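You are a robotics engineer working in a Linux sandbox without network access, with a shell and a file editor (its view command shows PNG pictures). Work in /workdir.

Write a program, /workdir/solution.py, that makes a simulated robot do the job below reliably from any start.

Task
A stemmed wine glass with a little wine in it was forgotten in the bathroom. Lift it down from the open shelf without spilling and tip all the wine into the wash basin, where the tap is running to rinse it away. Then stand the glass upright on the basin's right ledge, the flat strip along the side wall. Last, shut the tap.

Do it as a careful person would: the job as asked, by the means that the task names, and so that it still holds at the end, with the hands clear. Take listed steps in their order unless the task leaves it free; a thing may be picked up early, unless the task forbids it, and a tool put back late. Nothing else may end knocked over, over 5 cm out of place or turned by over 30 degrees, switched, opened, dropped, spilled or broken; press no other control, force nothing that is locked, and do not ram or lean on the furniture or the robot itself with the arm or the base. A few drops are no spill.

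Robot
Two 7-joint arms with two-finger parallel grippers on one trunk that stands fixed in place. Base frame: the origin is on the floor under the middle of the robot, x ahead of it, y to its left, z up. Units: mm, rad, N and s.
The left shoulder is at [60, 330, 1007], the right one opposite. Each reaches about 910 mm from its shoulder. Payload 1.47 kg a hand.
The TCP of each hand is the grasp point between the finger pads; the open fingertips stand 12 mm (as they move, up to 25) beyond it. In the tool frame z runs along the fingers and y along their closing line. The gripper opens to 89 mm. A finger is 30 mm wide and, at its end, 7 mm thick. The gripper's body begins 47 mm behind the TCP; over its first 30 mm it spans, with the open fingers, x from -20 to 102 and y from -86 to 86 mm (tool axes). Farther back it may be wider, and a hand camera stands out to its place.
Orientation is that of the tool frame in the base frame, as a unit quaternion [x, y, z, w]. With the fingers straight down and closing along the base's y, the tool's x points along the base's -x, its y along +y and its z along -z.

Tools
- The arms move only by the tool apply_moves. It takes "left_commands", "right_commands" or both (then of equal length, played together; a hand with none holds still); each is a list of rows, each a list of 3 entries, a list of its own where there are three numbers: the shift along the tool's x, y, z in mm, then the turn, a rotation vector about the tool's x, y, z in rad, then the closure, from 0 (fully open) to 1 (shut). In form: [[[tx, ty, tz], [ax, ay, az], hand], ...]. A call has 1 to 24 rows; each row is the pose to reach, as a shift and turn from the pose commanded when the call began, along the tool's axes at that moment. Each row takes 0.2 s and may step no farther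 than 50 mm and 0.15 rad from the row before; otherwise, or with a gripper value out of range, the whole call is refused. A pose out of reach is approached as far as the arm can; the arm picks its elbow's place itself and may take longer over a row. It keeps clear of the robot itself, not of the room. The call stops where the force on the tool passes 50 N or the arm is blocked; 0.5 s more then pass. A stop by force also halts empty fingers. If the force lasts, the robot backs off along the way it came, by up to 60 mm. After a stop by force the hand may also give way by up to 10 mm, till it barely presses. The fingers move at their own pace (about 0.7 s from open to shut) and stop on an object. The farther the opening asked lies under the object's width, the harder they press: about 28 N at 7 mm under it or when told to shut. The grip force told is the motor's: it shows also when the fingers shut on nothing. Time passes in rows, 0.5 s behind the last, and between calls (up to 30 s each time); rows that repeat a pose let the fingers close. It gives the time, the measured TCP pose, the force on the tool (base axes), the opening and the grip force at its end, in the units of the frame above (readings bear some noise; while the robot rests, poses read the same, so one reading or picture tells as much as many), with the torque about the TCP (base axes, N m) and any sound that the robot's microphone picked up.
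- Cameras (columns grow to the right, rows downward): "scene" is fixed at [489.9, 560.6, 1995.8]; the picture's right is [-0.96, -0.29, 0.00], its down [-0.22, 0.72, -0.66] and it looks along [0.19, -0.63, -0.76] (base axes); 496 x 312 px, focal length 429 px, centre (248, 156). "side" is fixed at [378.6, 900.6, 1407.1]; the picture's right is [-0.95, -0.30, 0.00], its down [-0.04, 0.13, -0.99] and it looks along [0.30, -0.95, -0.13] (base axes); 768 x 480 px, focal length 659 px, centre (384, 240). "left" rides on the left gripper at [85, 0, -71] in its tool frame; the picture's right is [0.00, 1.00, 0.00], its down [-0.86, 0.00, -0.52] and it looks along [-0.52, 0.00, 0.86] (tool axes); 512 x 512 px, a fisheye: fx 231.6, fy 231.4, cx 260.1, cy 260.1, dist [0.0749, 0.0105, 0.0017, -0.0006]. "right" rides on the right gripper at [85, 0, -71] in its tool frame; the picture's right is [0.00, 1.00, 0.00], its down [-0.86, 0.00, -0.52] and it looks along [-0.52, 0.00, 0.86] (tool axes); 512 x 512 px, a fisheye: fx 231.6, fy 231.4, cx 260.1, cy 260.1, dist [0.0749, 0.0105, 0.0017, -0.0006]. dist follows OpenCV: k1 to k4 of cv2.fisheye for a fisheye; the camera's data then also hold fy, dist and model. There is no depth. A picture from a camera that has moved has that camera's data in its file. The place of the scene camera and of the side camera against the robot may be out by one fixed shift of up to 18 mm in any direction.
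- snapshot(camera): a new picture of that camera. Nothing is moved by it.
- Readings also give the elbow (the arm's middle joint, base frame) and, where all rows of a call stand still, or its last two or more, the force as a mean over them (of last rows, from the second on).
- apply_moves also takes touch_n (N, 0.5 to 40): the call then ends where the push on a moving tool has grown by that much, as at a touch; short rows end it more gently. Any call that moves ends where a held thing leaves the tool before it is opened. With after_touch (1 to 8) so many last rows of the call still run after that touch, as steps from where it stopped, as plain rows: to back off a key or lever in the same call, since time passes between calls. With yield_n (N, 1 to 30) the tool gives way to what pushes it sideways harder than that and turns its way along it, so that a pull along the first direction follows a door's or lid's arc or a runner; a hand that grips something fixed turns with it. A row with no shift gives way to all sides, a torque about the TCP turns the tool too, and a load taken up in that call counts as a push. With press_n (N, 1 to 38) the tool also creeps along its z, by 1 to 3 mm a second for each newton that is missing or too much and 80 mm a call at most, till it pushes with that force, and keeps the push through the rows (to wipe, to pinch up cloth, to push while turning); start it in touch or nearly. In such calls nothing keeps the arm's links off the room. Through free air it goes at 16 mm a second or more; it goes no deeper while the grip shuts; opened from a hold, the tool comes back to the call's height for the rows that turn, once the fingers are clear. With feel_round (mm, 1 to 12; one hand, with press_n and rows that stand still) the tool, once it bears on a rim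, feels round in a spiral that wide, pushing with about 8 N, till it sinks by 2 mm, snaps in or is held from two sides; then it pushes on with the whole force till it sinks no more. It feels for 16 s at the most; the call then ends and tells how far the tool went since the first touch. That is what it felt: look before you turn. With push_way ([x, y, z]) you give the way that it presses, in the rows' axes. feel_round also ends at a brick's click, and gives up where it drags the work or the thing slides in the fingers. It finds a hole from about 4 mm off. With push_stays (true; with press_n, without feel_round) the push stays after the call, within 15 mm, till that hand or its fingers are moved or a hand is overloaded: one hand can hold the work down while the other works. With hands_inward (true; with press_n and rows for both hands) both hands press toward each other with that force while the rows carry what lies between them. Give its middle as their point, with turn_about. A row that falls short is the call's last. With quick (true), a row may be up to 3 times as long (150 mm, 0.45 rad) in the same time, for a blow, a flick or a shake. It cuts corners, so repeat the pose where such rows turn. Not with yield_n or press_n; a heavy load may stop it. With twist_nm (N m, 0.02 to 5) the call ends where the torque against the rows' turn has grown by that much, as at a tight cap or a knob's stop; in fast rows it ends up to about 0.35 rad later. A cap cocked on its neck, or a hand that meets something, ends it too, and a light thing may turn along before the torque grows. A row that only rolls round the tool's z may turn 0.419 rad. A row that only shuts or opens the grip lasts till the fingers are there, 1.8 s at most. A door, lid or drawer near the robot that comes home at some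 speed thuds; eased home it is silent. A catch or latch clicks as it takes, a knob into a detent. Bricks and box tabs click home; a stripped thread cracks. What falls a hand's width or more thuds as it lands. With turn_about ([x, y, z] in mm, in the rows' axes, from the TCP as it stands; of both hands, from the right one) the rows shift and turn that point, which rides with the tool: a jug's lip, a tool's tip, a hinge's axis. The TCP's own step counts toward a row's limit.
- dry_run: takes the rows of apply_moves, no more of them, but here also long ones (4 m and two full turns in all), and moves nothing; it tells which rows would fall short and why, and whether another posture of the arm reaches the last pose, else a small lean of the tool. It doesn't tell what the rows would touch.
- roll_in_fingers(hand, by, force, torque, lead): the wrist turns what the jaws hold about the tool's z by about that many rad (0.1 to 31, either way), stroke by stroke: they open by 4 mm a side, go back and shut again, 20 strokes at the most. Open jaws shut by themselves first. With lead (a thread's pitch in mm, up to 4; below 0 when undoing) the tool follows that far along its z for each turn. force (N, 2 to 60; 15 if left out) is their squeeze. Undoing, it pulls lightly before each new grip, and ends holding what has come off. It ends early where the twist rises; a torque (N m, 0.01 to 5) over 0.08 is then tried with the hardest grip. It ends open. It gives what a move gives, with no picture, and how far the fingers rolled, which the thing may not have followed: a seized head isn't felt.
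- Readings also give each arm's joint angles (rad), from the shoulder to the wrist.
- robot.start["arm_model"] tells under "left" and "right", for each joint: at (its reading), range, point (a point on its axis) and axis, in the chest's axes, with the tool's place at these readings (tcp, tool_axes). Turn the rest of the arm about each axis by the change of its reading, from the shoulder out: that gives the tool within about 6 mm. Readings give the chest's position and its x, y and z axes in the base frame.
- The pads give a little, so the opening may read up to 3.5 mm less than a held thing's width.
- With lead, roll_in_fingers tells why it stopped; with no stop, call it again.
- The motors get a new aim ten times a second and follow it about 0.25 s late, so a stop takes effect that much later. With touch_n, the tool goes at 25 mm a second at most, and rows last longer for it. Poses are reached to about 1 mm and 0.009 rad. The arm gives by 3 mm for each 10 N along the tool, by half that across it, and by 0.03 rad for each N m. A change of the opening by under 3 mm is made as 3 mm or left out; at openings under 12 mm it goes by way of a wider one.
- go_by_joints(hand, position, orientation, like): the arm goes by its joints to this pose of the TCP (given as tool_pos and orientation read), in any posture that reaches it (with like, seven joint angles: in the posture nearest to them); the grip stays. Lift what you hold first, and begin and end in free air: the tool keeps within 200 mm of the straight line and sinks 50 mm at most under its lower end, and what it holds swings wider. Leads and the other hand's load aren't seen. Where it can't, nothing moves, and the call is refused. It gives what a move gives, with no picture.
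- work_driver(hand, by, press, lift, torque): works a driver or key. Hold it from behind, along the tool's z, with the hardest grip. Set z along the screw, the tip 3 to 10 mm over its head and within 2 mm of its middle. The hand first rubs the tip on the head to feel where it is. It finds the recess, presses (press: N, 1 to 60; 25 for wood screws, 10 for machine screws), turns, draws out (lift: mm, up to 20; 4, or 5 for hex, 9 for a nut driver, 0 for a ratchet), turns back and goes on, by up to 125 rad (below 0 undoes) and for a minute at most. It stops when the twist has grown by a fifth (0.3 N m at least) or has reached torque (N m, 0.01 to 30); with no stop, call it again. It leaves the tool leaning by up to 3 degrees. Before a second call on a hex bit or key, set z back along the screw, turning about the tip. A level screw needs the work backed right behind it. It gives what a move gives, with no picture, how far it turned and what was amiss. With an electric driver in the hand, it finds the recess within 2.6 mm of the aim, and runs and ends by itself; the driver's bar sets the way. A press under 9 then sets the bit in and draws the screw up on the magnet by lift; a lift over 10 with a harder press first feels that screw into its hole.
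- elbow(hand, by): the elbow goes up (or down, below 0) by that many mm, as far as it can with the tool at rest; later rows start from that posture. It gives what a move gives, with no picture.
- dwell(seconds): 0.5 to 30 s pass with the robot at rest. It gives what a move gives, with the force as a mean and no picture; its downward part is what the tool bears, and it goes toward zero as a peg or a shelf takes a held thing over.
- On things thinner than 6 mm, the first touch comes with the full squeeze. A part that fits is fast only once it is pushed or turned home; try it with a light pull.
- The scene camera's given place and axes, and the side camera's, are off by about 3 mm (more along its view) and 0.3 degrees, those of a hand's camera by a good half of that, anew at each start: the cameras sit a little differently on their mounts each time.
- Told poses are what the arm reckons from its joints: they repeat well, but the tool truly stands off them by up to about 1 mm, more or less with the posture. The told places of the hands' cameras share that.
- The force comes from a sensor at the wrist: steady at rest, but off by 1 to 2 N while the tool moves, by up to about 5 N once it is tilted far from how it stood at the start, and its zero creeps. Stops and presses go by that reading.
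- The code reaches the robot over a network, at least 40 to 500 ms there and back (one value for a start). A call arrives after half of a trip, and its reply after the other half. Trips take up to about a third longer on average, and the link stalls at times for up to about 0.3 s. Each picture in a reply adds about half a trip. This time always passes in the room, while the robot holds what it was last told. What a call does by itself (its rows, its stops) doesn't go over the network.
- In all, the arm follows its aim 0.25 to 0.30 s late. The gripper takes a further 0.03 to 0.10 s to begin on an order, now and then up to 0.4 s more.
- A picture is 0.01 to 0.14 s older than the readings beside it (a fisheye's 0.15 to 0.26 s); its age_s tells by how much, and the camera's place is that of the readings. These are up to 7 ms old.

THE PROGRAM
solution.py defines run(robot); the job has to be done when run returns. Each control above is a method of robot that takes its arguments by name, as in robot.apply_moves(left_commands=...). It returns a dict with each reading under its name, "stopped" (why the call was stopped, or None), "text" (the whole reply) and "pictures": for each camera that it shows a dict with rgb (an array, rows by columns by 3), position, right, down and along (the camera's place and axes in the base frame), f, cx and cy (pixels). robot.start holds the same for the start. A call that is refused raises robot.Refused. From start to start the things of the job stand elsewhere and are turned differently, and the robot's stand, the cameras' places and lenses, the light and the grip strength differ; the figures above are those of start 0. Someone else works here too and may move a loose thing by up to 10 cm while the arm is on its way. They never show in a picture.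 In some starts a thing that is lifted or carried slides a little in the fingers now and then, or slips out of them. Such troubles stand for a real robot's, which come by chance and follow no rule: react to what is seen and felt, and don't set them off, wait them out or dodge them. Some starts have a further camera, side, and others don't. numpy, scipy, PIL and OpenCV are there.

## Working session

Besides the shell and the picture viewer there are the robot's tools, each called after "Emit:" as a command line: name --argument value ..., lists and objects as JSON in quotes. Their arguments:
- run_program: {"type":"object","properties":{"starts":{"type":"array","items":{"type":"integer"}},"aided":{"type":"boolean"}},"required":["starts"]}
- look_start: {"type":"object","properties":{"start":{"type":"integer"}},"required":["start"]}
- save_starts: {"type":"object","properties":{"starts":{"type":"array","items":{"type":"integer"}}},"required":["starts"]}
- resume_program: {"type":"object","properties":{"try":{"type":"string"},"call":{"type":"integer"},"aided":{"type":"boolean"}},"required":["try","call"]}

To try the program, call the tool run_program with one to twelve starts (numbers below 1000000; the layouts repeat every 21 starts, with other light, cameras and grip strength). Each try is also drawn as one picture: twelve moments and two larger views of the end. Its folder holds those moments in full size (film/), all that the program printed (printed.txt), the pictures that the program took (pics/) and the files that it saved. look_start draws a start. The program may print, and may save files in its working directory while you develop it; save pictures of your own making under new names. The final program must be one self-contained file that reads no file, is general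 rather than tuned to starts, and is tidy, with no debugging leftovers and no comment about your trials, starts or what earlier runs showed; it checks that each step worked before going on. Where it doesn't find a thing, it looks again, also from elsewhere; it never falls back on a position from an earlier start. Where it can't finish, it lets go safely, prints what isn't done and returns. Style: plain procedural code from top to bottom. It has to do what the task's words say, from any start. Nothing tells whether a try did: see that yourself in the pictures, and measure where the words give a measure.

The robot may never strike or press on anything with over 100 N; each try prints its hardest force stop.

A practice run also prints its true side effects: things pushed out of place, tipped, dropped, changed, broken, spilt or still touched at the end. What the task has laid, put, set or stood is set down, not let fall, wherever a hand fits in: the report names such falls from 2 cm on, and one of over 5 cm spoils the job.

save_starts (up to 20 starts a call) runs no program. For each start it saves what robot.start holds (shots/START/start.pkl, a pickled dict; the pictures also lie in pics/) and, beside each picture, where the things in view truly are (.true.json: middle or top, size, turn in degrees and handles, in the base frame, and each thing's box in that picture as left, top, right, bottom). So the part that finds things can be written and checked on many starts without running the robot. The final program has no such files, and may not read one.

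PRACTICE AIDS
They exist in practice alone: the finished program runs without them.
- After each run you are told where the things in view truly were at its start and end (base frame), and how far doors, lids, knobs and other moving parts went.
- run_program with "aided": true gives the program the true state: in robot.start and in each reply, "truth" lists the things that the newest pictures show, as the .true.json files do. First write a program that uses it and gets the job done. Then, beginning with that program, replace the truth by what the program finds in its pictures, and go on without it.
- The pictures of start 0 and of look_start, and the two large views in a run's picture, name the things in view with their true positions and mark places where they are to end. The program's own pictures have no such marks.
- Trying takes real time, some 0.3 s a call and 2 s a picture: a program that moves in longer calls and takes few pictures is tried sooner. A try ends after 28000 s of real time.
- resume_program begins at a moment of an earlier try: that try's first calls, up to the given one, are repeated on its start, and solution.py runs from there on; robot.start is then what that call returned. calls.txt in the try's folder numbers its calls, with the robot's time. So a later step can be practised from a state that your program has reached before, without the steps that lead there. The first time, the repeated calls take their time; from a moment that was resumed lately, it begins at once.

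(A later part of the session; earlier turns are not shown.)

```bash
cd /workdir; ls -la . src; cat mk.sh; cat src/a_head.py src/dev.py
```

```text
.:
total 216
drwxr-xr-x  8 agent agent  4096 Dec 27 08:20 .
drwxr-xr-x 22 root  root   4096 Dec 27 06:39 ..
-rw-r--r--  1 agent agent  1456 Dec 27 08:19 cal.py
-rw-r--r--  1 agent agent  1456 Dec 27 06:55 cam.py
-rw-r--r--  1 agent agent   486 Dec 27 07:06 data.py
-rw-r--r--  1 agent agent  1353 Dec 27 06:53 devlib.py
-rw-r--r--  1 agent agent  1420 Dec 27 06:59 emu.py
-rw-r--r--  1 agent agent  1888 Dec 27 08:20 evg.py
-rw-r--r--  1 agent agent   685 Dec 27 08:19 evr.py
-rw-r--r--  1 agent agent   967 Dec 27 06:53 ex1.py
-rw-r--r--  1 agent agent  1669 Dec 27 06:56 ex2.py
-rw-r--r--  1 agent agent  1812 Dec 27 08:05 fake.py
-rw-r--r--  1 agent agent  1440 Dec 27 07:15 fitarm.py
-rw-r--r--  1 agent agent  1119 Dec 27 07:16 fitarm2.py
-rw-r--r--  1 agent agent  1401 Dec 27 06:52 kin.py
-rwxr-xr-x  1 agent agent   159 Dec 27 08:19 mk.sh
-rw-r--r--  1 agent agent   847 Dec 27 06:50 mont.py
drwxr-xr-x  2 agent agent  4096 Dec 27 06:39 pics
-rw-r--r--  1 agent agent  4402 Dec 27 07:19 plan.py
-rw-r--r--  1 agent agent  4853 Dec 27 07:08 pro1.py
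-rw-r--r--  1 agent agent   222 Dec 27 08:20 rs.py
drwxr-xr-x 22 agent agent  4096 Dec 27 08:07 runs
drwxr-xr-x 62 agent agent  4096 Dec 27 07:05 shots
-rw-r--r--  1 agent agent 33432 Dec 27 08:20 solution.py
drwxr-xr-x  2 agent agent  4096 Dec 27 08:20 src
-rw-r--r--  1 agent agent  2254 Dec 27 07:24 st1.py
-rw-r--r--  1 agent agent   598 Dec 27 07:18 st2.py
-rw-r--r--  1 agent agent  1230 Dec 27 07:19 st3.py
-rw-r--r--  1 agent agent   847 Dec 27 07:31 st4.py
-rw-r--r--  1 agent agent  1134 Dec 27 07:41 st5.py
-rw-r--r--  1 agent agent  1619 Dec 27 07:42 st6.py
-rw-r--r--  1 agent agent  1223 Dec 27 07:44 st7.py
-rw-r--r--  1 agent agent  1533 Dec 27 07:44 st8.py
-rw-r--r--  1 agent agent  1559 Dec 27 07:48 st9.py
drwxr-xr-x  3 agent agent  4096 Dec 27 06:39 start0
-rw-r--r--  1 agent agent   770 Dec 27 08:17 summ.py
-rw-r--r--  1 agent agent  2025 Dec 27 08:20 t.py
-rw-r--r--  1 agent agent   944 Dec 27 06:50 tab.py
-rw-r--r--  1 agent agent   965 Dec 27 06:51 tab2.py
drwxr-xr-x  2 agent agent  4096 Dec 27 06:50 v
-rw-r--r--  1 agent agent   321 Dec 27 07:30 v7.py
-rw-r--r--  1 agent agent  1037 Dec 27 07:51 why.py

src:
total 56
drwxr-xr-x 2 agent agent  4096 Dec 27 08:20 .
drwxr-xr-x 8 agent agent  4096 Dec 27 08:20 ..
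-rw-r--r-- 1 agent agent  2815 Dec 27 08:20 a_head.py
-rw-r--r-- 1 agent agent 12436 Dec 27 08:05 b_motion.py
-rw-r--r-- 1 agent agent  4690 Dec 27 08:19 c1_room.py
-rw-r--r-- 1 agent agent  4050 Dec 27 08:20 c2_glass.py
-rw-r--r-- 1 agent agent   480 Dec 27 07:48 c_aid.py
-rw-r--r-- 1 agent agent  7686 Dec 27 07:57 d_job.py
-rw-r--r-- 1 agent agent  1275 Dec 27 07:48 dev.py
#!/bin/sh
# mk.sh aid|sight : dev build
cd /workdir; cat src/a_head.py src/dev.py src/b_motion.py src/c[0-9]_*.py src/c_$1.py src/d_job.py > ${2:-solution.py}
"""Empty the wine glass from the bathroom shelf into the basin, stand it on the right ledge, shut the tap.

Lengths are in mm. Places are in the room's frame, which is found in the pictures: its origin lies on the
floor under the tap's pivot, x points at the wall behind the tap, y to the left and z up.
A pose is a pair: the place of the TCP and a matrix whose columns are the tool's axes.
"""
from types import SimpleNamespace

import cv2
import numpy as np
from scipy.ndimage import gaussian_filter, map_coordinates
from scipy.optimize import least_squares
from scipy.spatial.transform import Rotation

UP = np.array([0.0, 0.0, 1.0])
FAR = 9000.0

# The furniture.
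SHELF_Z = 1211.0
BASIN_Z = 838.0
LEDGE_SPOT = (-180.0, -305.0)
POUR_SPOT = (-215.0, 15.0)
LEVER_SPOT = (-79.0, 0.0)
LEVER_SHUT_Z = 1005.0
EDGE_LINES = (
    ((-399, -330, 809), (-399, 360, 809), (1, 0, 0)),  # front of the basin
    ((-660, 416, 834), (-420, 416, 834), (0, 1, 0)),  # side of the counter
    ((-674, 440, 835), (-674, 760, 835), (1, 0, 0)),  # front of the counter
)
DARK_DISCS = (((-187, 0, 730), 20.5), ((-10, 312, 844), 18.5))  # the drain and the knob of its plug
KEEP_OUT = {
    "basin front": ((-400, -370, 0), (-335, 390, 840)),
    "basin left": ((-400, 240, 0), (FAR, 390, 840)),
    "basin right": ((-400, -370, 0), (FAR, -250, 840)),
    "basin back": ((-70, -370, 0), (FAR, 390, 840)),
    "basin bowl": ((-400, -370, 0), (FAR, 390, 790)),
    "tap": ((-135, -25, 0), (FAR, 25, 1030)),
    "soap pump": ((-65, -110, 0), (FAR, -25, 1010)),
    "counter": ((-680, 390, 0), (FAR, FAR, 840)),
    "soap dispenser": ((-430, 415, 0), (-300, 510, 1030)),
    "make-up mirror": ((-300, 470, 0), (FAR, FAR, 1150)),
    "cabinet": ((-62, -FAR, 1185), (FAR, 415, FAR)),
    "towel box": ((-20, 415, 1340), (FAR, FAR, FAR)),
    "back wall": ((70, -FAR, 0), (FAR, FAR, FAR)),
    "side wall": ((-432, -FAR, 0), (FAR, -362, FAR)),
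    "cord": ((-470, -FAR, 985), (-210, -305, 1260)),
    "toothbrush rack": ((-360, -FAR, 1470), (FAR, -295, FAR)),
    "hair dryer": ((-525, -FAR, 1285), (FAR, -385, FAR)),
    "shower screen": ((-FAR, -FAR, 0), (FAR, -585, FAR)),
}

# The glass and the grips on its stem; heights count from the underside of the foot.
GLASS_HEIGHT = 205.0
RIM_RADIUS = 31.0
GLASS_PROFILE = ((14.0, 86.0, 90.0, 98.0, 104.0, 110.0, 118.0, 126.0, 135.0, 144.0, 155.0, 185.0, 205.0),
                 (4.0, 4.0, 6.0, 14.4, 20.2, 26.4, 32.6, 36.5, 39.2, 40.0, 38.9, 33.9, 31.0))
EDGE0, OUTW, GAP0 = 0.12, 0.7, 2.0
HIGH_GRIP = 72.0
LOW_GRIP = 34.0
LOW_GRIP_PITCH = 10.0
STEM_BEYOND_TCP = 8.0
AJAR = 0.55
SHUT = 1.0

# Where the stem goes from the left hand to the right one (base frame), and the hands' headings there.
MEETING_PLACE = np.array([510.0, 130.0, 1305.0])
MEETING_HEADINGS = {"left": -90.0, "right": 38.0}


# ---------------------------------------------------------------- dev only
import pickle
LOG = []
SHOTS = []
def log(*a):
    LOG.append(' '.join(str(np.round(x, 2)) if isinstance(x, (np.ndarray, float)) else str(x) for x in a))
def things(r):
    return {t['name']: t for t in r.get('truth', [])}
def snap(job, hand, tag):
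    s = job.robot.snapshot(camera=hand)
    SHOTS.append((tag, hand, s['pictures'][hand], {k: v for k, v in job.now.items() if k not in ('pictures', 'truth')}, s.get('truth')))
    return s
def note(job, hand, tag):
    s = snap(job, hand, tag)
    g = things(s).get('wine glass')
    msg = ''
    if g:
        c = to_room(job, (np.array(g['centre']), np.eye(3)))[0]
        h = to_room(job, (np.array(g['handles'][0]), np.eye(3)))[0]
        p, R = tool(job, hand)
        msg = 'glass %s tilt %s in hand c %s h %s' % (c.round(), g['tilt'], (R.T @ (c - p)).round(), (R.T @ (h - p)).round())
    log(tag, job.now['time_s'], 'gap', job.now[hand + '_finger_gap'], 'Fz', job.now[hand + '_wrist_force'][2], msg,
        [l for l in job.now['text'].split('\n') if ':' not in l or 'sound' in l or 'hear' in l])
def finish(job):
    pickle.dump((job.origin, job.yaw, SHOTS), open('shots.pkl', 'wb'))
    open('log.txt', 'w').write('\n'.join(LOG) + '\n')
```

```bash
cd /workdir; cat src/b_motion.py
```

```text
# ---------------------------------------------------------------- frames and plain moves

def aim(heading, pitch=0.0, roll=0.0):
    """Tool axes with the camera on top: heading to the left, pitch downward, roll to the right (degrees)."""
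    level = np.array([[0.0, 0.0, 1.0], [0.0, -1.0, 0.0], [1.0, 0.0, 0.0]])
    return Rotation.from_euler("ZYX", [heading, pitch, roll], degrees=True).as_matrix() @ level


def room_axes(yaw):
    return Rotation.from_euler("z", yaw, degrees=True).as_matrix()


def to_base(job, pose):
    axes = room_axes(job.yaw)
    return job.origin + axes @ pose[0], axes @ pose[1]


def to_room(job, pose):
    axes = room_axes(job.yaw)
    return axes.T @ (pose[0] - job.origin), axes.T @ pose[1]


def tool(job, hand):
    place = np.array(job.now[hand + "_tool_pos"], float)
    return to_room(job, (place, Rotation.from_quat(job.now[hand + "_orientation"]).as_matrix()))


def joints(job, hand):
    return np.array(job.now[hand + "_joint angles"], float)


def shifted(pose, back=0.0, up=0.0):
    """The pose drawn back level along its heading, and raised."""
    place, axes = pose
    ahead = axes[:, 2] * [1.0, 1.0, 0.0]
    return place - back * ahead / np.linalg.norm(ahead) + up * UP, axes


def in_steps(poses, step, turn):
    """The way through the poses in steps of at most so many mm and rad, without the first pose."""
    steps = []
    for (place, axes), (next_place, next_axes) in zip(poses, poses[1:]):
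        shift = next_place - place
        spin = Rotation.from_matrix(axes.T @ next_axes).as_rotvec()
        count = int(np.ceil(max(1.0, np.linalg.norm(shift) / step, np.linalg.norm(spin) / turn)))
        for share in np.arange(1, count + 1) / count:
            steps.append((place + share * shift, axes @ Rotation.from_rotvec(share * spin).as_matrix()))
    return steps


def play(job, hand, steps, **options):
    place, axes = tool(job, hand)
    rows = [[(axes.T @ (p - place)).tolist(), Rotation.from_matrix(axes.T @ a).as_rotvec().tolist(), job.closure[hand]]
            for p, a in steps]
    job.now = job.robot.apply_moves(**{hand + "_commands": rows}, **options)


def move(job, hand, *poses, step=30.0, turn=0.1):
    """Go through the poses along straight lines, and make sure that the hand got there."""
    steps = in_steps([tool(job, hand), *poses], step, turn)
    for first in range(0, len(steps), 24):
        part = steps[first:first + 24]
        play(job, hand, part)
        place, axes = tool(job, hand)
        miss = np.linalg.norm(place - part[-1][0])
        twist = Rotation.from_matrix(axes.T @ part[-1][1]).magnitude()
        if miss > 12.0 or twist > 0.045:
            raise RuntimeError(f"the {hand} hand fell {miss:.0f} mm short ({job.now['stopped']})")


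def set_fingers(job, hand, closure):
    job.closure[hand] = closure
    job.now = job.robot.apply_moves(**{hand + "_commands": [[[0, 0, 0], [0, 0, 0], closure]]})


def vertical_force(job, hand):
    job.now = job.robot.dwell(seconds=0.5)
    return job.now[hand + "_mean force"][2]


def holds_stem(job, hand):
    return 4.0 < job.now[hand + "_finger_gap"] < 13.0 and job.now[hand + "_grip_force"] > 8.0


# ---------------------------------------------------------------- the arms' postures

def arm_chain(job, hand, angles):
    """For each row of joint angles: the TCP, the tool's axes, and a point and the axis of every joint (base frame)."""
    model = job.robot.start["arm_model"][hand]
    turn = np.tile(np.eye(3), (len(angles), 1, 1))
    shift = np.tile(np.array(job.robot.start["chest position"], float), (len(angles), 1))
    points, axes = [], []
    for point, axis, zero, angle in zip(np.array(model["point"]), np.array(model["axis"]), model["at"], angles.T):
        points.append(turn @ point + shift)
        axes.append(turn @ axis)
        own = Rotation.from_rotvec(np.outer(angle - zero, axis)).as_matrix()
        shift = shift + np.einsum("nij,nj->ni", turn, point - own @ point)
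        turn = turn @ own
    tcp = turn @ np.array(model["tcp"]) + shift
    return tcp, turn @ np.array(model["tool_axes"]).T, np.stack(points, 1), np.stack(axes, 1)


def track(job, hand, angles, pose, rounds):
    """Bring each posture to the pose by the least joint motion, as the arm does; also gives the remaining errors."""
    place, axes = to_base(job, pose)
    for done in range(rounds + 1):
        tcp, tool_axes, points, joint_axes = arm_chain(job, hand, angles)
        spin = Rotation.from_matrix(axes @ tool_axes.transpose(0, 2, 1)).as_rotvec()
        error = np.hstack([place - tcp, 300.0 * spin])
        if done == rounds:
            return angles, np.linalg.norm(error, axis=1)
        slopes = np.concatenate([np.cross(joint_axes, tcp[:, None] - points), 300.0 * joint_axes], 2)
        normal = slopes.transpose(0, 2, 1) @ slopes + 100.0 * np.eye(6)
        change = (slopes @ np.linalg.solve(normal, error[..., None]))[..., 0]
        angles = angles + change / np.maximum(1.0, np.abs(change).max(1, keepdims=True) / 0.4)


def limit_margin(job, hand, angles):
    low, high = np.array(job.robot.start["arm_model"][hand]["range"]).T
    return np.minimum(angles - low, high - angles).min(1)


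def postures(job, hand, pose):
    """Many sets of joint angles that all reach the pose."""
    low, high = np.array(job.robot.start["arm_model"][hand]["range"]).T
    angles, error = track(job, hand, np.random.default_rng(0).uniform(low, high, (400, 7)), pose, 40)
    angles = (angles + np.pi) % (2 * np.pi) - np.pi
    return angles[(error < 1.0) & (limit_margin(job, hand, angles) > 0.1)]


def arm_balls(job, hand, angles, with_hand):
    """Centres and radii of balls that cover the arm, and if asked the hand with what it holds."""
    tcp, tool_axes, points, axes = arm_chain(job, hand, angles)
    shoulder, upper, elbow, wrist = (points[:, k] for k in (1, 2, 3, 5))
    a2, a4, a5, a6 = ((1.0 if hand == "left" else -1.0) * axes[:, k] for k in (1, 3, 4, 5))
    x, y, z = tool_axes.transpose(2, 0, 1)
    balls = [(shoulder - 85 * a2 + 0.35 * (upper - shoulder), 55), (shoulder + 0.65 * (upper - shoulder), 55),
             (elbow - 25 * a4, 55), (elbow + 70 * a4, 52), (wrist + 330 * a5 + 65 * a4, 52), (wrist + 280 * a5, 50),
             (wrist + 200 * a5, 48), (wrist + 140 * a5 + 35 * a6, 45), (wrist + 70 * a5 + 70 * a6, 42),
             (wrist + 60 * a6, 46), (wrist - 15 * a6, 48)]
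    if with_hand:
        balls += [(tcp - 190 * z, 45), (tcp - 100 * z, 60), (tcp - 80 * z + 90 * x, 25),
                  (tcp - 60 * z + 55 * y, 30), (tcp - 60 * z - 55 * y, 30), (tcp, 30)]
        if job.carrier == hand:
            balls += [(tcp + 120 * x, 60), (tcp - 60 * x, 40)]
    return np.stack([centre for centre, _ in balls], 1), np.array([radius for _, radius in balls], float)


def clearance(job, hand, angles, with_hand=False):
    """Each posture's distance from the room's furniture and the robot's mast; with the hand, also from the other arm."""
    centres, radii = arm_balls(job, hand, angles, with_hand)
    low, high = np.array(list(job.keep_out.values()), float).transpose(1, 0, 2)
    places = ((centres - job.origin) @ room_axes(job.yaw))[:, :, None]
    outside = np.maximum(low - places, places - high)
    gaps = (np.linalg.norm(np.maximum(outside, 0.0), axis=3) + np.minimum(outside.max(3), 0.0)).min(2)
    gaps = np.minimum(gaps, np.hypot(centres[..., 0] + 110.0, centres[..., 1]) - 32.0)
    if with_hand:
        other = "left" if hand == "right" else "right"
        other_centres, other_radii = arm_balls(job, other, joints(job, other)[None], True)
        gaps = np.minimum(gaps, (np.linalg.norm(centres[:, :, None] - other_centres[0], axis=3) - other_radii).min(2))
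    return (gaps - radii).min(1)


def route_scores(job, hand, angles, route, with_hand=False):
    """How well each posture follows the route (its clearance, cut where it lags, swings or nears a joint's limit),
    and the posture it ends in."""
    scores = np.full(len(angles), 150.0)
    for pose in in_steps(route, 30.0, 0.1):
        after, error = track(job, hand, angles, pose, 3)
        scores = np.minimum.reduce([scores, clearance(job, hand, after, with_hand), 150.0 - 100.0 * error,
                                    200.0 - 400.0 * np.abs(after - angles).max(1),
                                    500.0 * (limit_margin(job, hand, after) - 0.05)])
        angles = after
    return scores, angles


def score_from_here(job, hand, route):
    lead_in, angles = route_scores(job, hand, joints(job, hand)[None], [tool(job, hand), route[0]], True)
    return min(lead_in[0], route_scores(job, hand, angles, route)[0][0])


def swing_scores(job, hand, middles, ends):
    """The clearance on the way by the joints through each middle posture to its end posture; a held glass stays up."""
    here = joints(job, hand)
    scores = 500.0 * (limit_margin(job, hand, middles) - 0.05)
    for share in np.linspace(0.0, 2.0, 25)[1:]:
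        angles = here + min(share, 1.0) * (middles - here) + max(share - 1.0, 0.0) * (ends - middles)
        scores = np.minimum(scores, clearance(job, hand, angles, True) + 50.0 * max(0.0, 1.0 - 3.0 * share))
        if job.carrier == hand:
            scores = np.minimum(scores, 500.0 * (arm_chain(job, hand, angles)[1][:, 2, 0] - 0.74))
    return scores


def best_swing(job, hand, routes):
    """Of all routes, postures at their first poses and ways there, the choice that keeps farthest from everything."""
    here = joints(job, hand)
    chance = np.random.default_rng(0)
    best = SimpleNamespace(worth=-np.inf, score=-np.inf, through=None)
    for route in routes:
        ends = postures(job, hand, route[0])
        if len(ends) == 0:
            continue
        scores, _ = route_scores(job, hand, ends, route)
        alike = np.abs(ends[:, None] - ends).max(2) < 0.25
        scores = np.where(alike, scores, np.inf).min(1)
        drawn = chance.choice(np.flatnonzero(scores >= min(scores.max() - 25.0, 70.0)), 1500)
        ends = ends[drawn]
        middles = (here + ends) / 2 + chance.normal(size=ends.shape) * chance.uniform(0.0, 0.8, (len(ends), 1))
        scores = np.minimum(scores[drawn], swing_scores(job, hand, middles, ends))
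        travel = np.abs(middles - here).sum(1) + np.abs(ends - middles).sum(1)
        worth = np.minimum(scores, 80.0) + 0.1 * scores - 2.0 * travel
        k = worth.argmax()
        if worth[k] > best.worth:
            best = SimpleNamespace(worth=worth[k], score=scores[k], through=[here, middles[k], ends[k]])
    return best


def swing(job, hand, through):
    """Go through these postures by the joints, in short legs, so that the arm keeps to the way that was checked."""
    for first, last in zip(through, through[1:]):
        legs = int(np.ceil(max(1.0, np.abs(last - first).max() / 0.9)))
        for angles in np.linspace(first, last, legs + 1)[1:]:
            tcp, tool_axes, points, _ = arm_chain(job, hand, angles[None])
            try:
                job.now = job.robot.go_by_joints(hand=hand, position=tcp[0].tolist(), like=angles.tolist(),
                                                 orientation=Rotation.from_matrix(tool_axes[0]).as_quat().tolist())
            except job.robot.Refused as refusal:
                log('refused', refusal)
                return
            log('leg', (joints(job, hand) - angles).round(2), (job.now[hand + '_elbow'] - points[0, 3]).round(), job.now['time_s'])
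            if job.now["stopped"]:
                raise RuntimeError(f"the {hand} arm was stopped ({job.now['stopped']})")


def start_route(job, hand, routes):
    """Bring the hand to the first pose of the best route, in a posture that can follow it; gives that route."""
    for _ in range(3):
        scores = [score_from_here(job, hand, route) for route in routes]
        route = routes[int(np.argmax(scores))]
        if max(scores) > 55.0:
            break
        best = best_swing(job, hand, routes)
        log('plan', hand, 'here', np.round(scores), 'best', round(best.score), best.through[-1])
        if max(scores) > max(15.0, best.score - 15.0):
            break
        if best.score < 15.0:
            raise RuntimeError(f"the {hand} arm has no free way")
        swing(job, hand, best.through)
    else:
        raise RuntimeError(f"the {hand} arm doesn't take the posture asked")
    log('route', hand, np.round(scores), 't', job.now['time_s'])
    move(job, hand, route[0])
    return route
```

```bash
cd /workdir; cat src/c1_room.py src/c2_glass.py src/c_aid.py
```

```text
# ---------------------------------------------------------------- pictures

def as_view(picture):
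    """A picture with its camera's data, and its brightness on a scale where equal contrasts are equal steps."""
    grey = picture["rgb"].astype(np.float32).mean(2)
    axes = np.stack([picture["right"], picture["down"], picture["along"]], 1).astype(float)
    return SimpleNamespace(place=np.array(picture["position"], float), axes=axes, lens=picture, rgb=picture["rgb"],
                           grey=np.log(cv2.GaussianBlur(grey, (0, 0), 0.7) + 20.0))


def take_view(job, hand):
    return as_view(snap(job, hand, 'view')["pictures"][hand])


def pixels(view, points):
    """Columns and rows at which a hand's fisheye camera shows these points."""
    x, y, z = np.moveaxis((points - view.place) @ view.axes, -1, 0)
    aside = np.hypot(x, y) + 1e-9
    angle = np.arctan2(aside, z)
    bend = angle * np.polyval([*view.lens["dist"][::-1], 1.0], np.minimum(angle, 1.3) ** 2) / aside
    return view.lens["cx"] + view.lens["f"] * bend * x, view.lens["cy"] + view.lens["fy"] * bend * y


def sample(view, layer, points):
    """The layer's values at these points; NaN outside the lens's circle and where the gripper's body is."""
    columns, rows = pixels(view, points)
    values = map_coordinates(layer, [rows, columns], order=1, cval=np.nan)
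    across, down = (columns - view.lens["cx"]) / view.lens["f"], (rows - view.lens["cy"]) / view.lens["fy"]
    return np.where((np.hypot(across, down) < 1.15) & (down < 0.62), values, np.nan)


# ---------------------------------------------------------------- finding the room

def room_edges():
    """Points on the edges that mark the wash place, and at each the way to the brighter side."""
    points, normals = [], []
    for first, last, normal in EDGE_LINES:
        points.append(np.linspace(first, last, 16))
        normals.append(np.tile(normal, (16, 1)))
    angles = np.linspace(0.0, 2.0 * np.pi, 12, endpoint=False)
    outward = np.stack([np.cos(angles), np.sin(angles), 0.0 * angles], 1)
    for centre, radius in DARK_DISCS:
        points.append(centre + radius * outward)
        normals.append(outward)
    return np.concatenate(points), np.concatenate(normals).astype(float)


def edge_contrast(views, points, normals, reach):
    """How much of the edges shows in the views, from -1 to 1, judged this far to either side of them."""
    steps = [sample(v, v.grey, points + reach * normals) - sample(v, v.grey, points - reach * normals) for v in views]
    return np.nan_to_num(np.tanh(np.array(steps) / 0.4)).mean((0, -1))


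def fit_room(views, origin, yaw):
    """Draw a guess of the room's place onto the edges nearest to it; gives the origin, the yaw and the contrast."""
    points, normals = room_edges()
    for reach in (24.0, 10.0, 6.0):
        axes = room_axes(yaw)
        offsets = np.arange(-reach, reach + 0.1, 0.5)
        across = origin + (points[:, None] + offsets[:, None] * normals[:, None]) @ axes.T
        ahead = 4.0 * (normals @ axes.T)[:, None]
        steps = np.concatenate([sample(v, v.grey, across + ahead) - sample(v, v.grey, across - ahead) for v in views])
        steps = np.nan_to_num(steps)
        shown = steps.max(1) > 0.15
        if shown.sum() < 20:
            break
        p, n = np.tile(points, (len(views), 1))[shown], np.tile(normals, (len(views), 1))[shown]
        slopes = np.stack([n[:, 0], n[:, 1], np.radians(p[:, 0] * n[:, 1] - p[:, 1] * n[:, 0])], 1)
        found = offsets[steps.argmax(1)][shown]
        change = least_squares(lambda c: slopes @ c - found, np.zeros(3), loss="soft_l1", f_scale=1.5).x
        origin, yaw = origin + axes @ [change[0], change[1], 0.0], yaw + change[2]
    axes = room_axes(yaw)
    return origin, yaw, edge_contrast(views, origin + points @ axes.T, normals @ axes.T, 6.0)


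def search_room(views):
    """Try every place and turn of the wash place within the arms' reach, and refine the likeliest ones."""
    points, normals = room_edges()
    origins = np.array([(x, y, 0.0) for x in range(200, 1100, 20) for y in range(-1000, 800, 20)])
    origins = origins[np.abs(np.linalg.norm(origins, axis=1) - 870.0) < 200.0]
    guesses = []
    for yaw in np.arange(-72.0, 73.0, 3.0):
        axes = room_axes(yaw)
        facing = origins[np.abs((origins @ axes)[:, 1]) < 450.0]
        contrast = edge_contrast(views, facing[:, None] + points[::2] @ axes.T, normals[::2] @ axes.T, 18.0)
        guesses += [(contrast[k], facing[k], yaw) for k in np.argsort(-contrast)[:4]]
    guesses.sort(key=lambda guess: -guess[0])
    return max((fit_room(views, origin, yaw) for _, origin, yaw in guesses[:12]), key=lambda fit: fit[2])


# ---------------------------------------------------------------- finding the glass

def glass_outline(view, feet, ups):
    """For each place of the foot and direction of the stem: points on the outline and the outward normals there."""
    heights = np.concatenate([np.linspace(50.0, 80.0, 4), np.linspace(92.0, 126.0, 18), np.linspace(131.0, 201.0, 15)])
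    radii = np.interp(heights, *GLASS_PROFILE)
    slopes = (np.interp(heights + 3.0, *GLASS_PROFILE) - np.interp(heights - 3.0, *GLASS_PROFILE)) / 6.0
    to_camera = view.place - feet
    above = (to_camera * ups).sum(1, keepdims=True)
    to_camera = to_camera - above * ups
    distance = np.linalg.norm(to_camera, axis=1, keepdims=True)
    front, ups = (to_camera / distance)[:, None], ups[:, None]
    cosine = np.clip((radii + (above - heights) * slopes) / distance, -1.0, 1.0)[..., None]
    hidden = np.where(np.abs(cosine) < 1.0, 0.0, np.nan)
    points, normals = [], []
    for side in (1.0, -1.0):
        outward = cosine * front + side * np.sqrt(1.0 - cosine ** 2) * np.cross(ups, front)
        points.append(feet[:, None] + heights[:, None] * ups + radii[:, None] * outward + hidden)
        normals.append((outward - slopes[:, None] * ups) / np.hypot(1.0, slopes)[:, None])
    return np.concatenate(points, 1), np.concatenate(normals, 1)


def edge_field(view, blur):
    """The picture's edges as complex numbers with twice their angle, so that light-dark equals dark-light."""
    slope = cv2.Sobel(view.grey, cv2.CV_32F, 1, 0) + 1j * cv2.Sobel(view.grey, cv2.CV_32F, 0, 1)
    field = slope ** 2 / (np.abs(slope) ** 2 + EDGE0 ** 2)
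    return gaussian_filter(field, blur)


def outline_match(view, field, feet, ups, gap):
    """How well edges follow the outline, less how well they follow a line this far outside it."""
    points, normals = glass_outline(view, feet, ups)
    outside = points + gap * normals
    way = np.array(pixels(view, outside)) - np.array(pixels(view, points))
    way = np.exp(-2j * np.arctan2(way[1], way[0]))
    match = ((sample(view, field, points) - OUTW * sample(view, field, outside)) * way).real
    return np.nansum(match, 1) / np.maximum(np.isfinite(match).sum(1), 0.6 * match.shape[1])


def fit_glass(view, placing, centre, spread):
    """The numbers within centre +- spread for which placing() puts the glass best on the picture, and the match."""
    chance = np.random.default_rng(0)
    centre, spread = np.array(centre, float), np.array(spread, float)
    pixel = np.linalg.norm(placing(centre[None])[0][0] + 140.0 * placing(centre[None])[1][0] - view.place) / view.lens["f"]
    trials = centre + spread * chance.uniform(-1.0, 1.0, (6000, len(centre)))
    for blur, scatter in ((2.5, 0.12), (1.8, 0.08), (1.2, 0.05), (0.8, 0.03), (0.8, 0.015), (0.8, 0.0)):
        match = outline_match(view, edge_field(view, blur), *placing(trials), pixel * (2.0 * blur + GAP0))
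        best = trials[np.argsort(-match)[:30]]
        trials = np.repeat(best, 40, 0) + scatter * spread * chance.normal(size=(1200, len(centre)))
        trials = np.clip(np.concatenate([best, trials]), centre - spread, centre + spread)
    return best[0], match.max()


def standing_glass(job, view, centre, spread, level):
    """The place (x, y) of a glass that stands upright on this level, and the match."""
    def placing(places):
        feet = np.column_stack([places, np.full(len(places), level)])
        return job.origin + feet @ room_axes(job.yaw).T, np.tile(UP, (len(places), 1))
    return fit_glass(view, placing, centre, spread)


def held_glass(view, place, axes, expected, spread):
    """Grip height, the stem's place along the tool's z, lean away from the hand (degrees), sideways; and the match."""
    def placing(grips):
        lean = np.radians(grips[:, 2])
        ups = np.column_stack([np.cos(lean), 0.0 * lean, np.sin(lean)])
        feet = np.column_stack([0.0 * lean, grips[:, 3], grips[:, 1]]) - grips[:, :1] * ups
        return place + feet @ axes.T, ups @ axes.T
    return fit_glass(view, placing, expected, spread)


def find_room(job):
    T = things(job.robot.start)
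    job.yaw = T['wash basin']['yaw'] + 90
    job.origin = np.array(T['basin tap']['pivot'][:2] + [0.])
def see_glass_on_shelf(job, hand, near):
    g = things(snap(job, hand, 'shelf'))['wine glass']
    spot = to_room(job, (np.array(g['centre']), np.eye(3)))[0][:2]
    log('seen', spot, job.now['time_s'], tool(job, hand)[0].round())
    return spot
def find_glass(job, hand):
    return see_glass_on_shelf(job, hand, None)
```

```bash
cd /workdir; cat src/d_job.py
```

```text
# ---------------------------------------------------------------- the steps of the job

def look_pose(y=270.0):
    return np.array([-250.0, y, SHELF_Z + 80.0]), aim(0.0)


def grip_pose(spot):
    """The hand round the stem, turned so that it clears the compartment's side walls."""
    axes = aim(np.interp(spot[1], [150.0, 210.0, 300.0, 360.0], [-28.0, 0.0, 0.0, 28.0]))
    return np.array([spot[0], spot[1], SHELF_Z + HIGH_GRIP]) - STEM_BEYOND_TCP * axes[:, 2], axes


def pour_poses(heading, pitch, side):
    """From upright to emptied, with the lip over the basin's bowl all the way."""
    lip = np.array([GLASS_HEIGHT - HIGH_GRIP, side * RIM_RADIUS, STEM_BEYOND_TCP])
    poses = []
    for roll, lip_z in ((0, 1215), (45, 1080), (75, 970), (90, 925), (110, 895), (145, 880)):
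        axes = aim(heading, pitch * min(1.0, roll / 75), side * roll)
        poses.append((np.array([*POUR_SPOT, lip_z]) - axes @ lip, axes))
    return poses


def fetch_routes(spot):
    """The ways from in front of the glass to the end of the pour."""
    grip = grip_pose(spot)
    return [[shifted(grip, 200.0), grip, shifted(grip, 190.0, 10.0), *pour_poses(*way)]
            for way in ((10.0, 25.0, 1), (-70.0, 20.0, -1))]


def choose_hand(job):
    """The right hand if it reaches all of the compartment, since the ledge is on its side."""
    return "right" if len(postures(job, "right", grip_pose((40.0, 360.0)))) > 20 else "left"


def close_in(job, hand, spot):
    """Near the stem in stages and look again at each; tells whether the stem ends between the fingers."""
    for back in (200.0, 110.0, 45.0, 0.0):
        move(job, hand, shifted(grip_pose(spot), back), step=20.0)
        seen = see_glass_on_shelf(job, hand, spot)
        if seen is None or np.linalg.norm(seen - spot) > 12.0:
            return False
        spot = seen
    move(job, hand, grip_pose(spot))
    return True


def lift(job, hand):
    """Grip the stem and raise the glass off the shelf; tells whether it came along."""
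    empty = vertical_force(job, hand)
    set_fingers(job, hand, SHUT)
    if not holds_stem(job, hand):
        return False
    move(job, hand, shifted(tool(job, hand), up=10.0), step=4.0)
    weight = empty - vertical_force(job, hand)
    note(job, hand, 'lifted %.2f' % weight)
    return weight > 0.7 and holds_stem(job, hand)


def take_glass(job, hand):
    """Lift the glass out of the shelf; gives the poses for the pour."""
    job.closure[hand] = AJAR
    start_route(job, hand, [[look_pose(), *route] for route in fetch_routes((10.0, 310.0))])
    for _ in range(5):
        spot = find_glass(job, hand)
        route = start_route(job, hand, fetch_routes(spot))
        if close_in(job, hand, spot) and lift(job, hand):
            job.carrier = hand
            move(job, hand, shifted(tool(job, hand), 190.0), step=20.0)
            note(job, hand, 'out')
            return route[3:]
        set_fingers(job, hand, AJAR)
        move(job, hand, shifted(tool(job, hand), max(0.0, tool(job, hand)[0][0] + 200.0)), step=20.0)
    raise RuntimeError("the glass could not be gripped")


def pour(job, hand, poses):
    move(job, hand, poses[0], step=25.0)
    note(job, hand, 'over')
    move(job, hand, *poses[1:3], step=25.0, turn=0.08)
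    move(job, hand, *poses[3:], step=15.0, turn=0.05)
    job.now = job.robot.dwell(seconds=5.0)
    note(job, hand, 'poured')
    move(job, hand, *poses[-2::-1], step=30.0, turn=0.12)
    note(job, hand, 'upright')


def hand_over(job):
    """Pass the glass from the left hand, which doesn't reach the ledge, to the right one."""
    left, right = (to_room(job, (MEETING_PLACE, aim(MEETING_HEADINGS[hand], pitch)))
                   for hand, pitch in (("left", 0.0), ("right", LOW_GRIP_PITCH)))
    offer = left[0] - STEM_BEYOND_TCP * left[1][:, 2], left[1]
    take = right[0] - (HIGH_GRIP - LOW_GRIP) * UP - 10.0 * right[1][:, 2], right[1]
    start_route(job, "left", [[offer, shifted(offer, 110.0)]])
    note(job, 'left', 'offer')
    job.closure["right"] = AJAR
    start_route(job, "right", [[shifted(take, 170.0), take, *route] for route in ledge_routes(LOW_GRIP, LOW_GRIP_PITCH)])
    note(job, 'right', 'facing')
    move(job, "right", shifted(take, 60.0))
    note(job, 'right', 'near')
    move(job, "right", take, step=15.0)
    note(job, 'right', 'round')
    set_fingers(job, "right", SHUT)
    if not holds_stem(job, "right"):
        raise RuntimeError("the right hand missed the stem")
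    note(job, 'right', 'both')
    set_fingers(job, "left", AJAR)
    job.carrier = "right"
    move(job, "left", shifted(offer, 110.0), step=20.0)
    note(job, 'right', 'taken')
    snap(job, 'left', 'taken')


def ledge_routes(grip_height, pitch):
    """The ways from over the basin to the ledge, and back without the glass."""
    routes = []
    for heading, over in ((-48.0, (np.array([-210.0, -135.0, 1045.0]), aim(-20.0, pitch))),
                          (-70.0, (np.array([-220.0, -165.0, 1060.0]), aim(-70.0, pitch)))):
        axes = aim(heading, pitch)
        down = np.array([*LEDGE_SPOT, BASIN_Z + grip_height]) - 10.0 * axes[:, 2], axes
        routes.append([over, shifted(down, up=40.0), down, shifted(down, 70.0), shifted(down, 110.0, 110.0), shifted(over, up=40.0)])
    return routes


def stand_glass(job, grip_height, pitch):
    route = start_route(job, "right", ledge_routes(grip_height, pitch))
    note(job, 'right', 'via')
    move(job, "right", route[1], step=25.0)
    note(job, 'right', 'above')
    free = vertical_force(job, "right")
    play(job, "right", in_steps([tool(job, "right"), shifted(route[2], up=-10.0)], 4.0, 0.1), touch_n=4.0)
    log(job.now['stopped'], tool(job, 'right')[0] - route[2][0])
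    log('borne', vertical_force(job, "right") - free)
    note(job, 'right', 'down')
    if tool(job, "right")[0][2] > route[2][0][2] + 15.0:
        raise RuntimeError("stopped too high")
    set_fingers(job, "right", AJAR)
    job.carrier = None
    note(job, 'right', 'open')
    move(job, "right", route[3], step=15.0)
    note(job, 'right', 'back')
    move(job, "right", *route[4:])
    note(job, 'right', 'away')
    x, y = LEDGE_SPOT
    job.keep_out["glass"] = ((x - 42, y - 42, 0), (x + 42, y + 42, BASIN_Z + GLASS_HEIGHT))


def shut_tap(job):
    routes = []
    for heading in (15.0, -20.0):
        axes = aim(heading, 25.0)
        press = shifted((np.array([*LEVER_SPOT, LEVER_SHUT_Z + 24.0]), axes), 16.0)
        routes.append([shifted(press, 130.0, 60.0), shifted(press, up=40.0), press])
    job.closure["right"] = SHUT
    route = start_route(job, "right", routes)
    note(job, 'right', 'tap0')
    move(job, "right", route[1])
    note(job, 'right', 'tap1')
    play(job, "right", in_steps([tool(job, "right"), shifted(route[2], up=-10.0)], 4.0, 0.1), touch_n=15.0)
    log(job.now['stopped'], tool(job, 'right')[0] - route[2][0])
    note(job, 'right', 'tap2')
    move(job, "right", route[1], route[0])
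    note(job, 'right', 'tap3')


def run(robot):
    job = SimpleNamespace(robot=robot, now=robot.start, origin=None, yaw=None, keep_out=dict(KEEP_OUT),
                          closure={"left": 0.0, "right": 0.0}, carrier=None)
    try:
        find_room(job)
        place, axes = tool(job, "right")
        move(job, "right", (place + [-30.0, 110.0, 0.0], axes))
        hand = choose_hand(job)
        pour(job, hand, take_glass(job, hand))
        if hand == "left":
            hand_over(job)
            stand_glass(job, LOW_GRIP, LOW_GRIP_PITCH)
        else:
            stand_glass(job, HIGH_GRIP, 0.0)
        shut_tap(job)
    except RuntimeError as trouble:
        print("Not done:", trouble)
        log(job.now['text'])
    finish(job)
```

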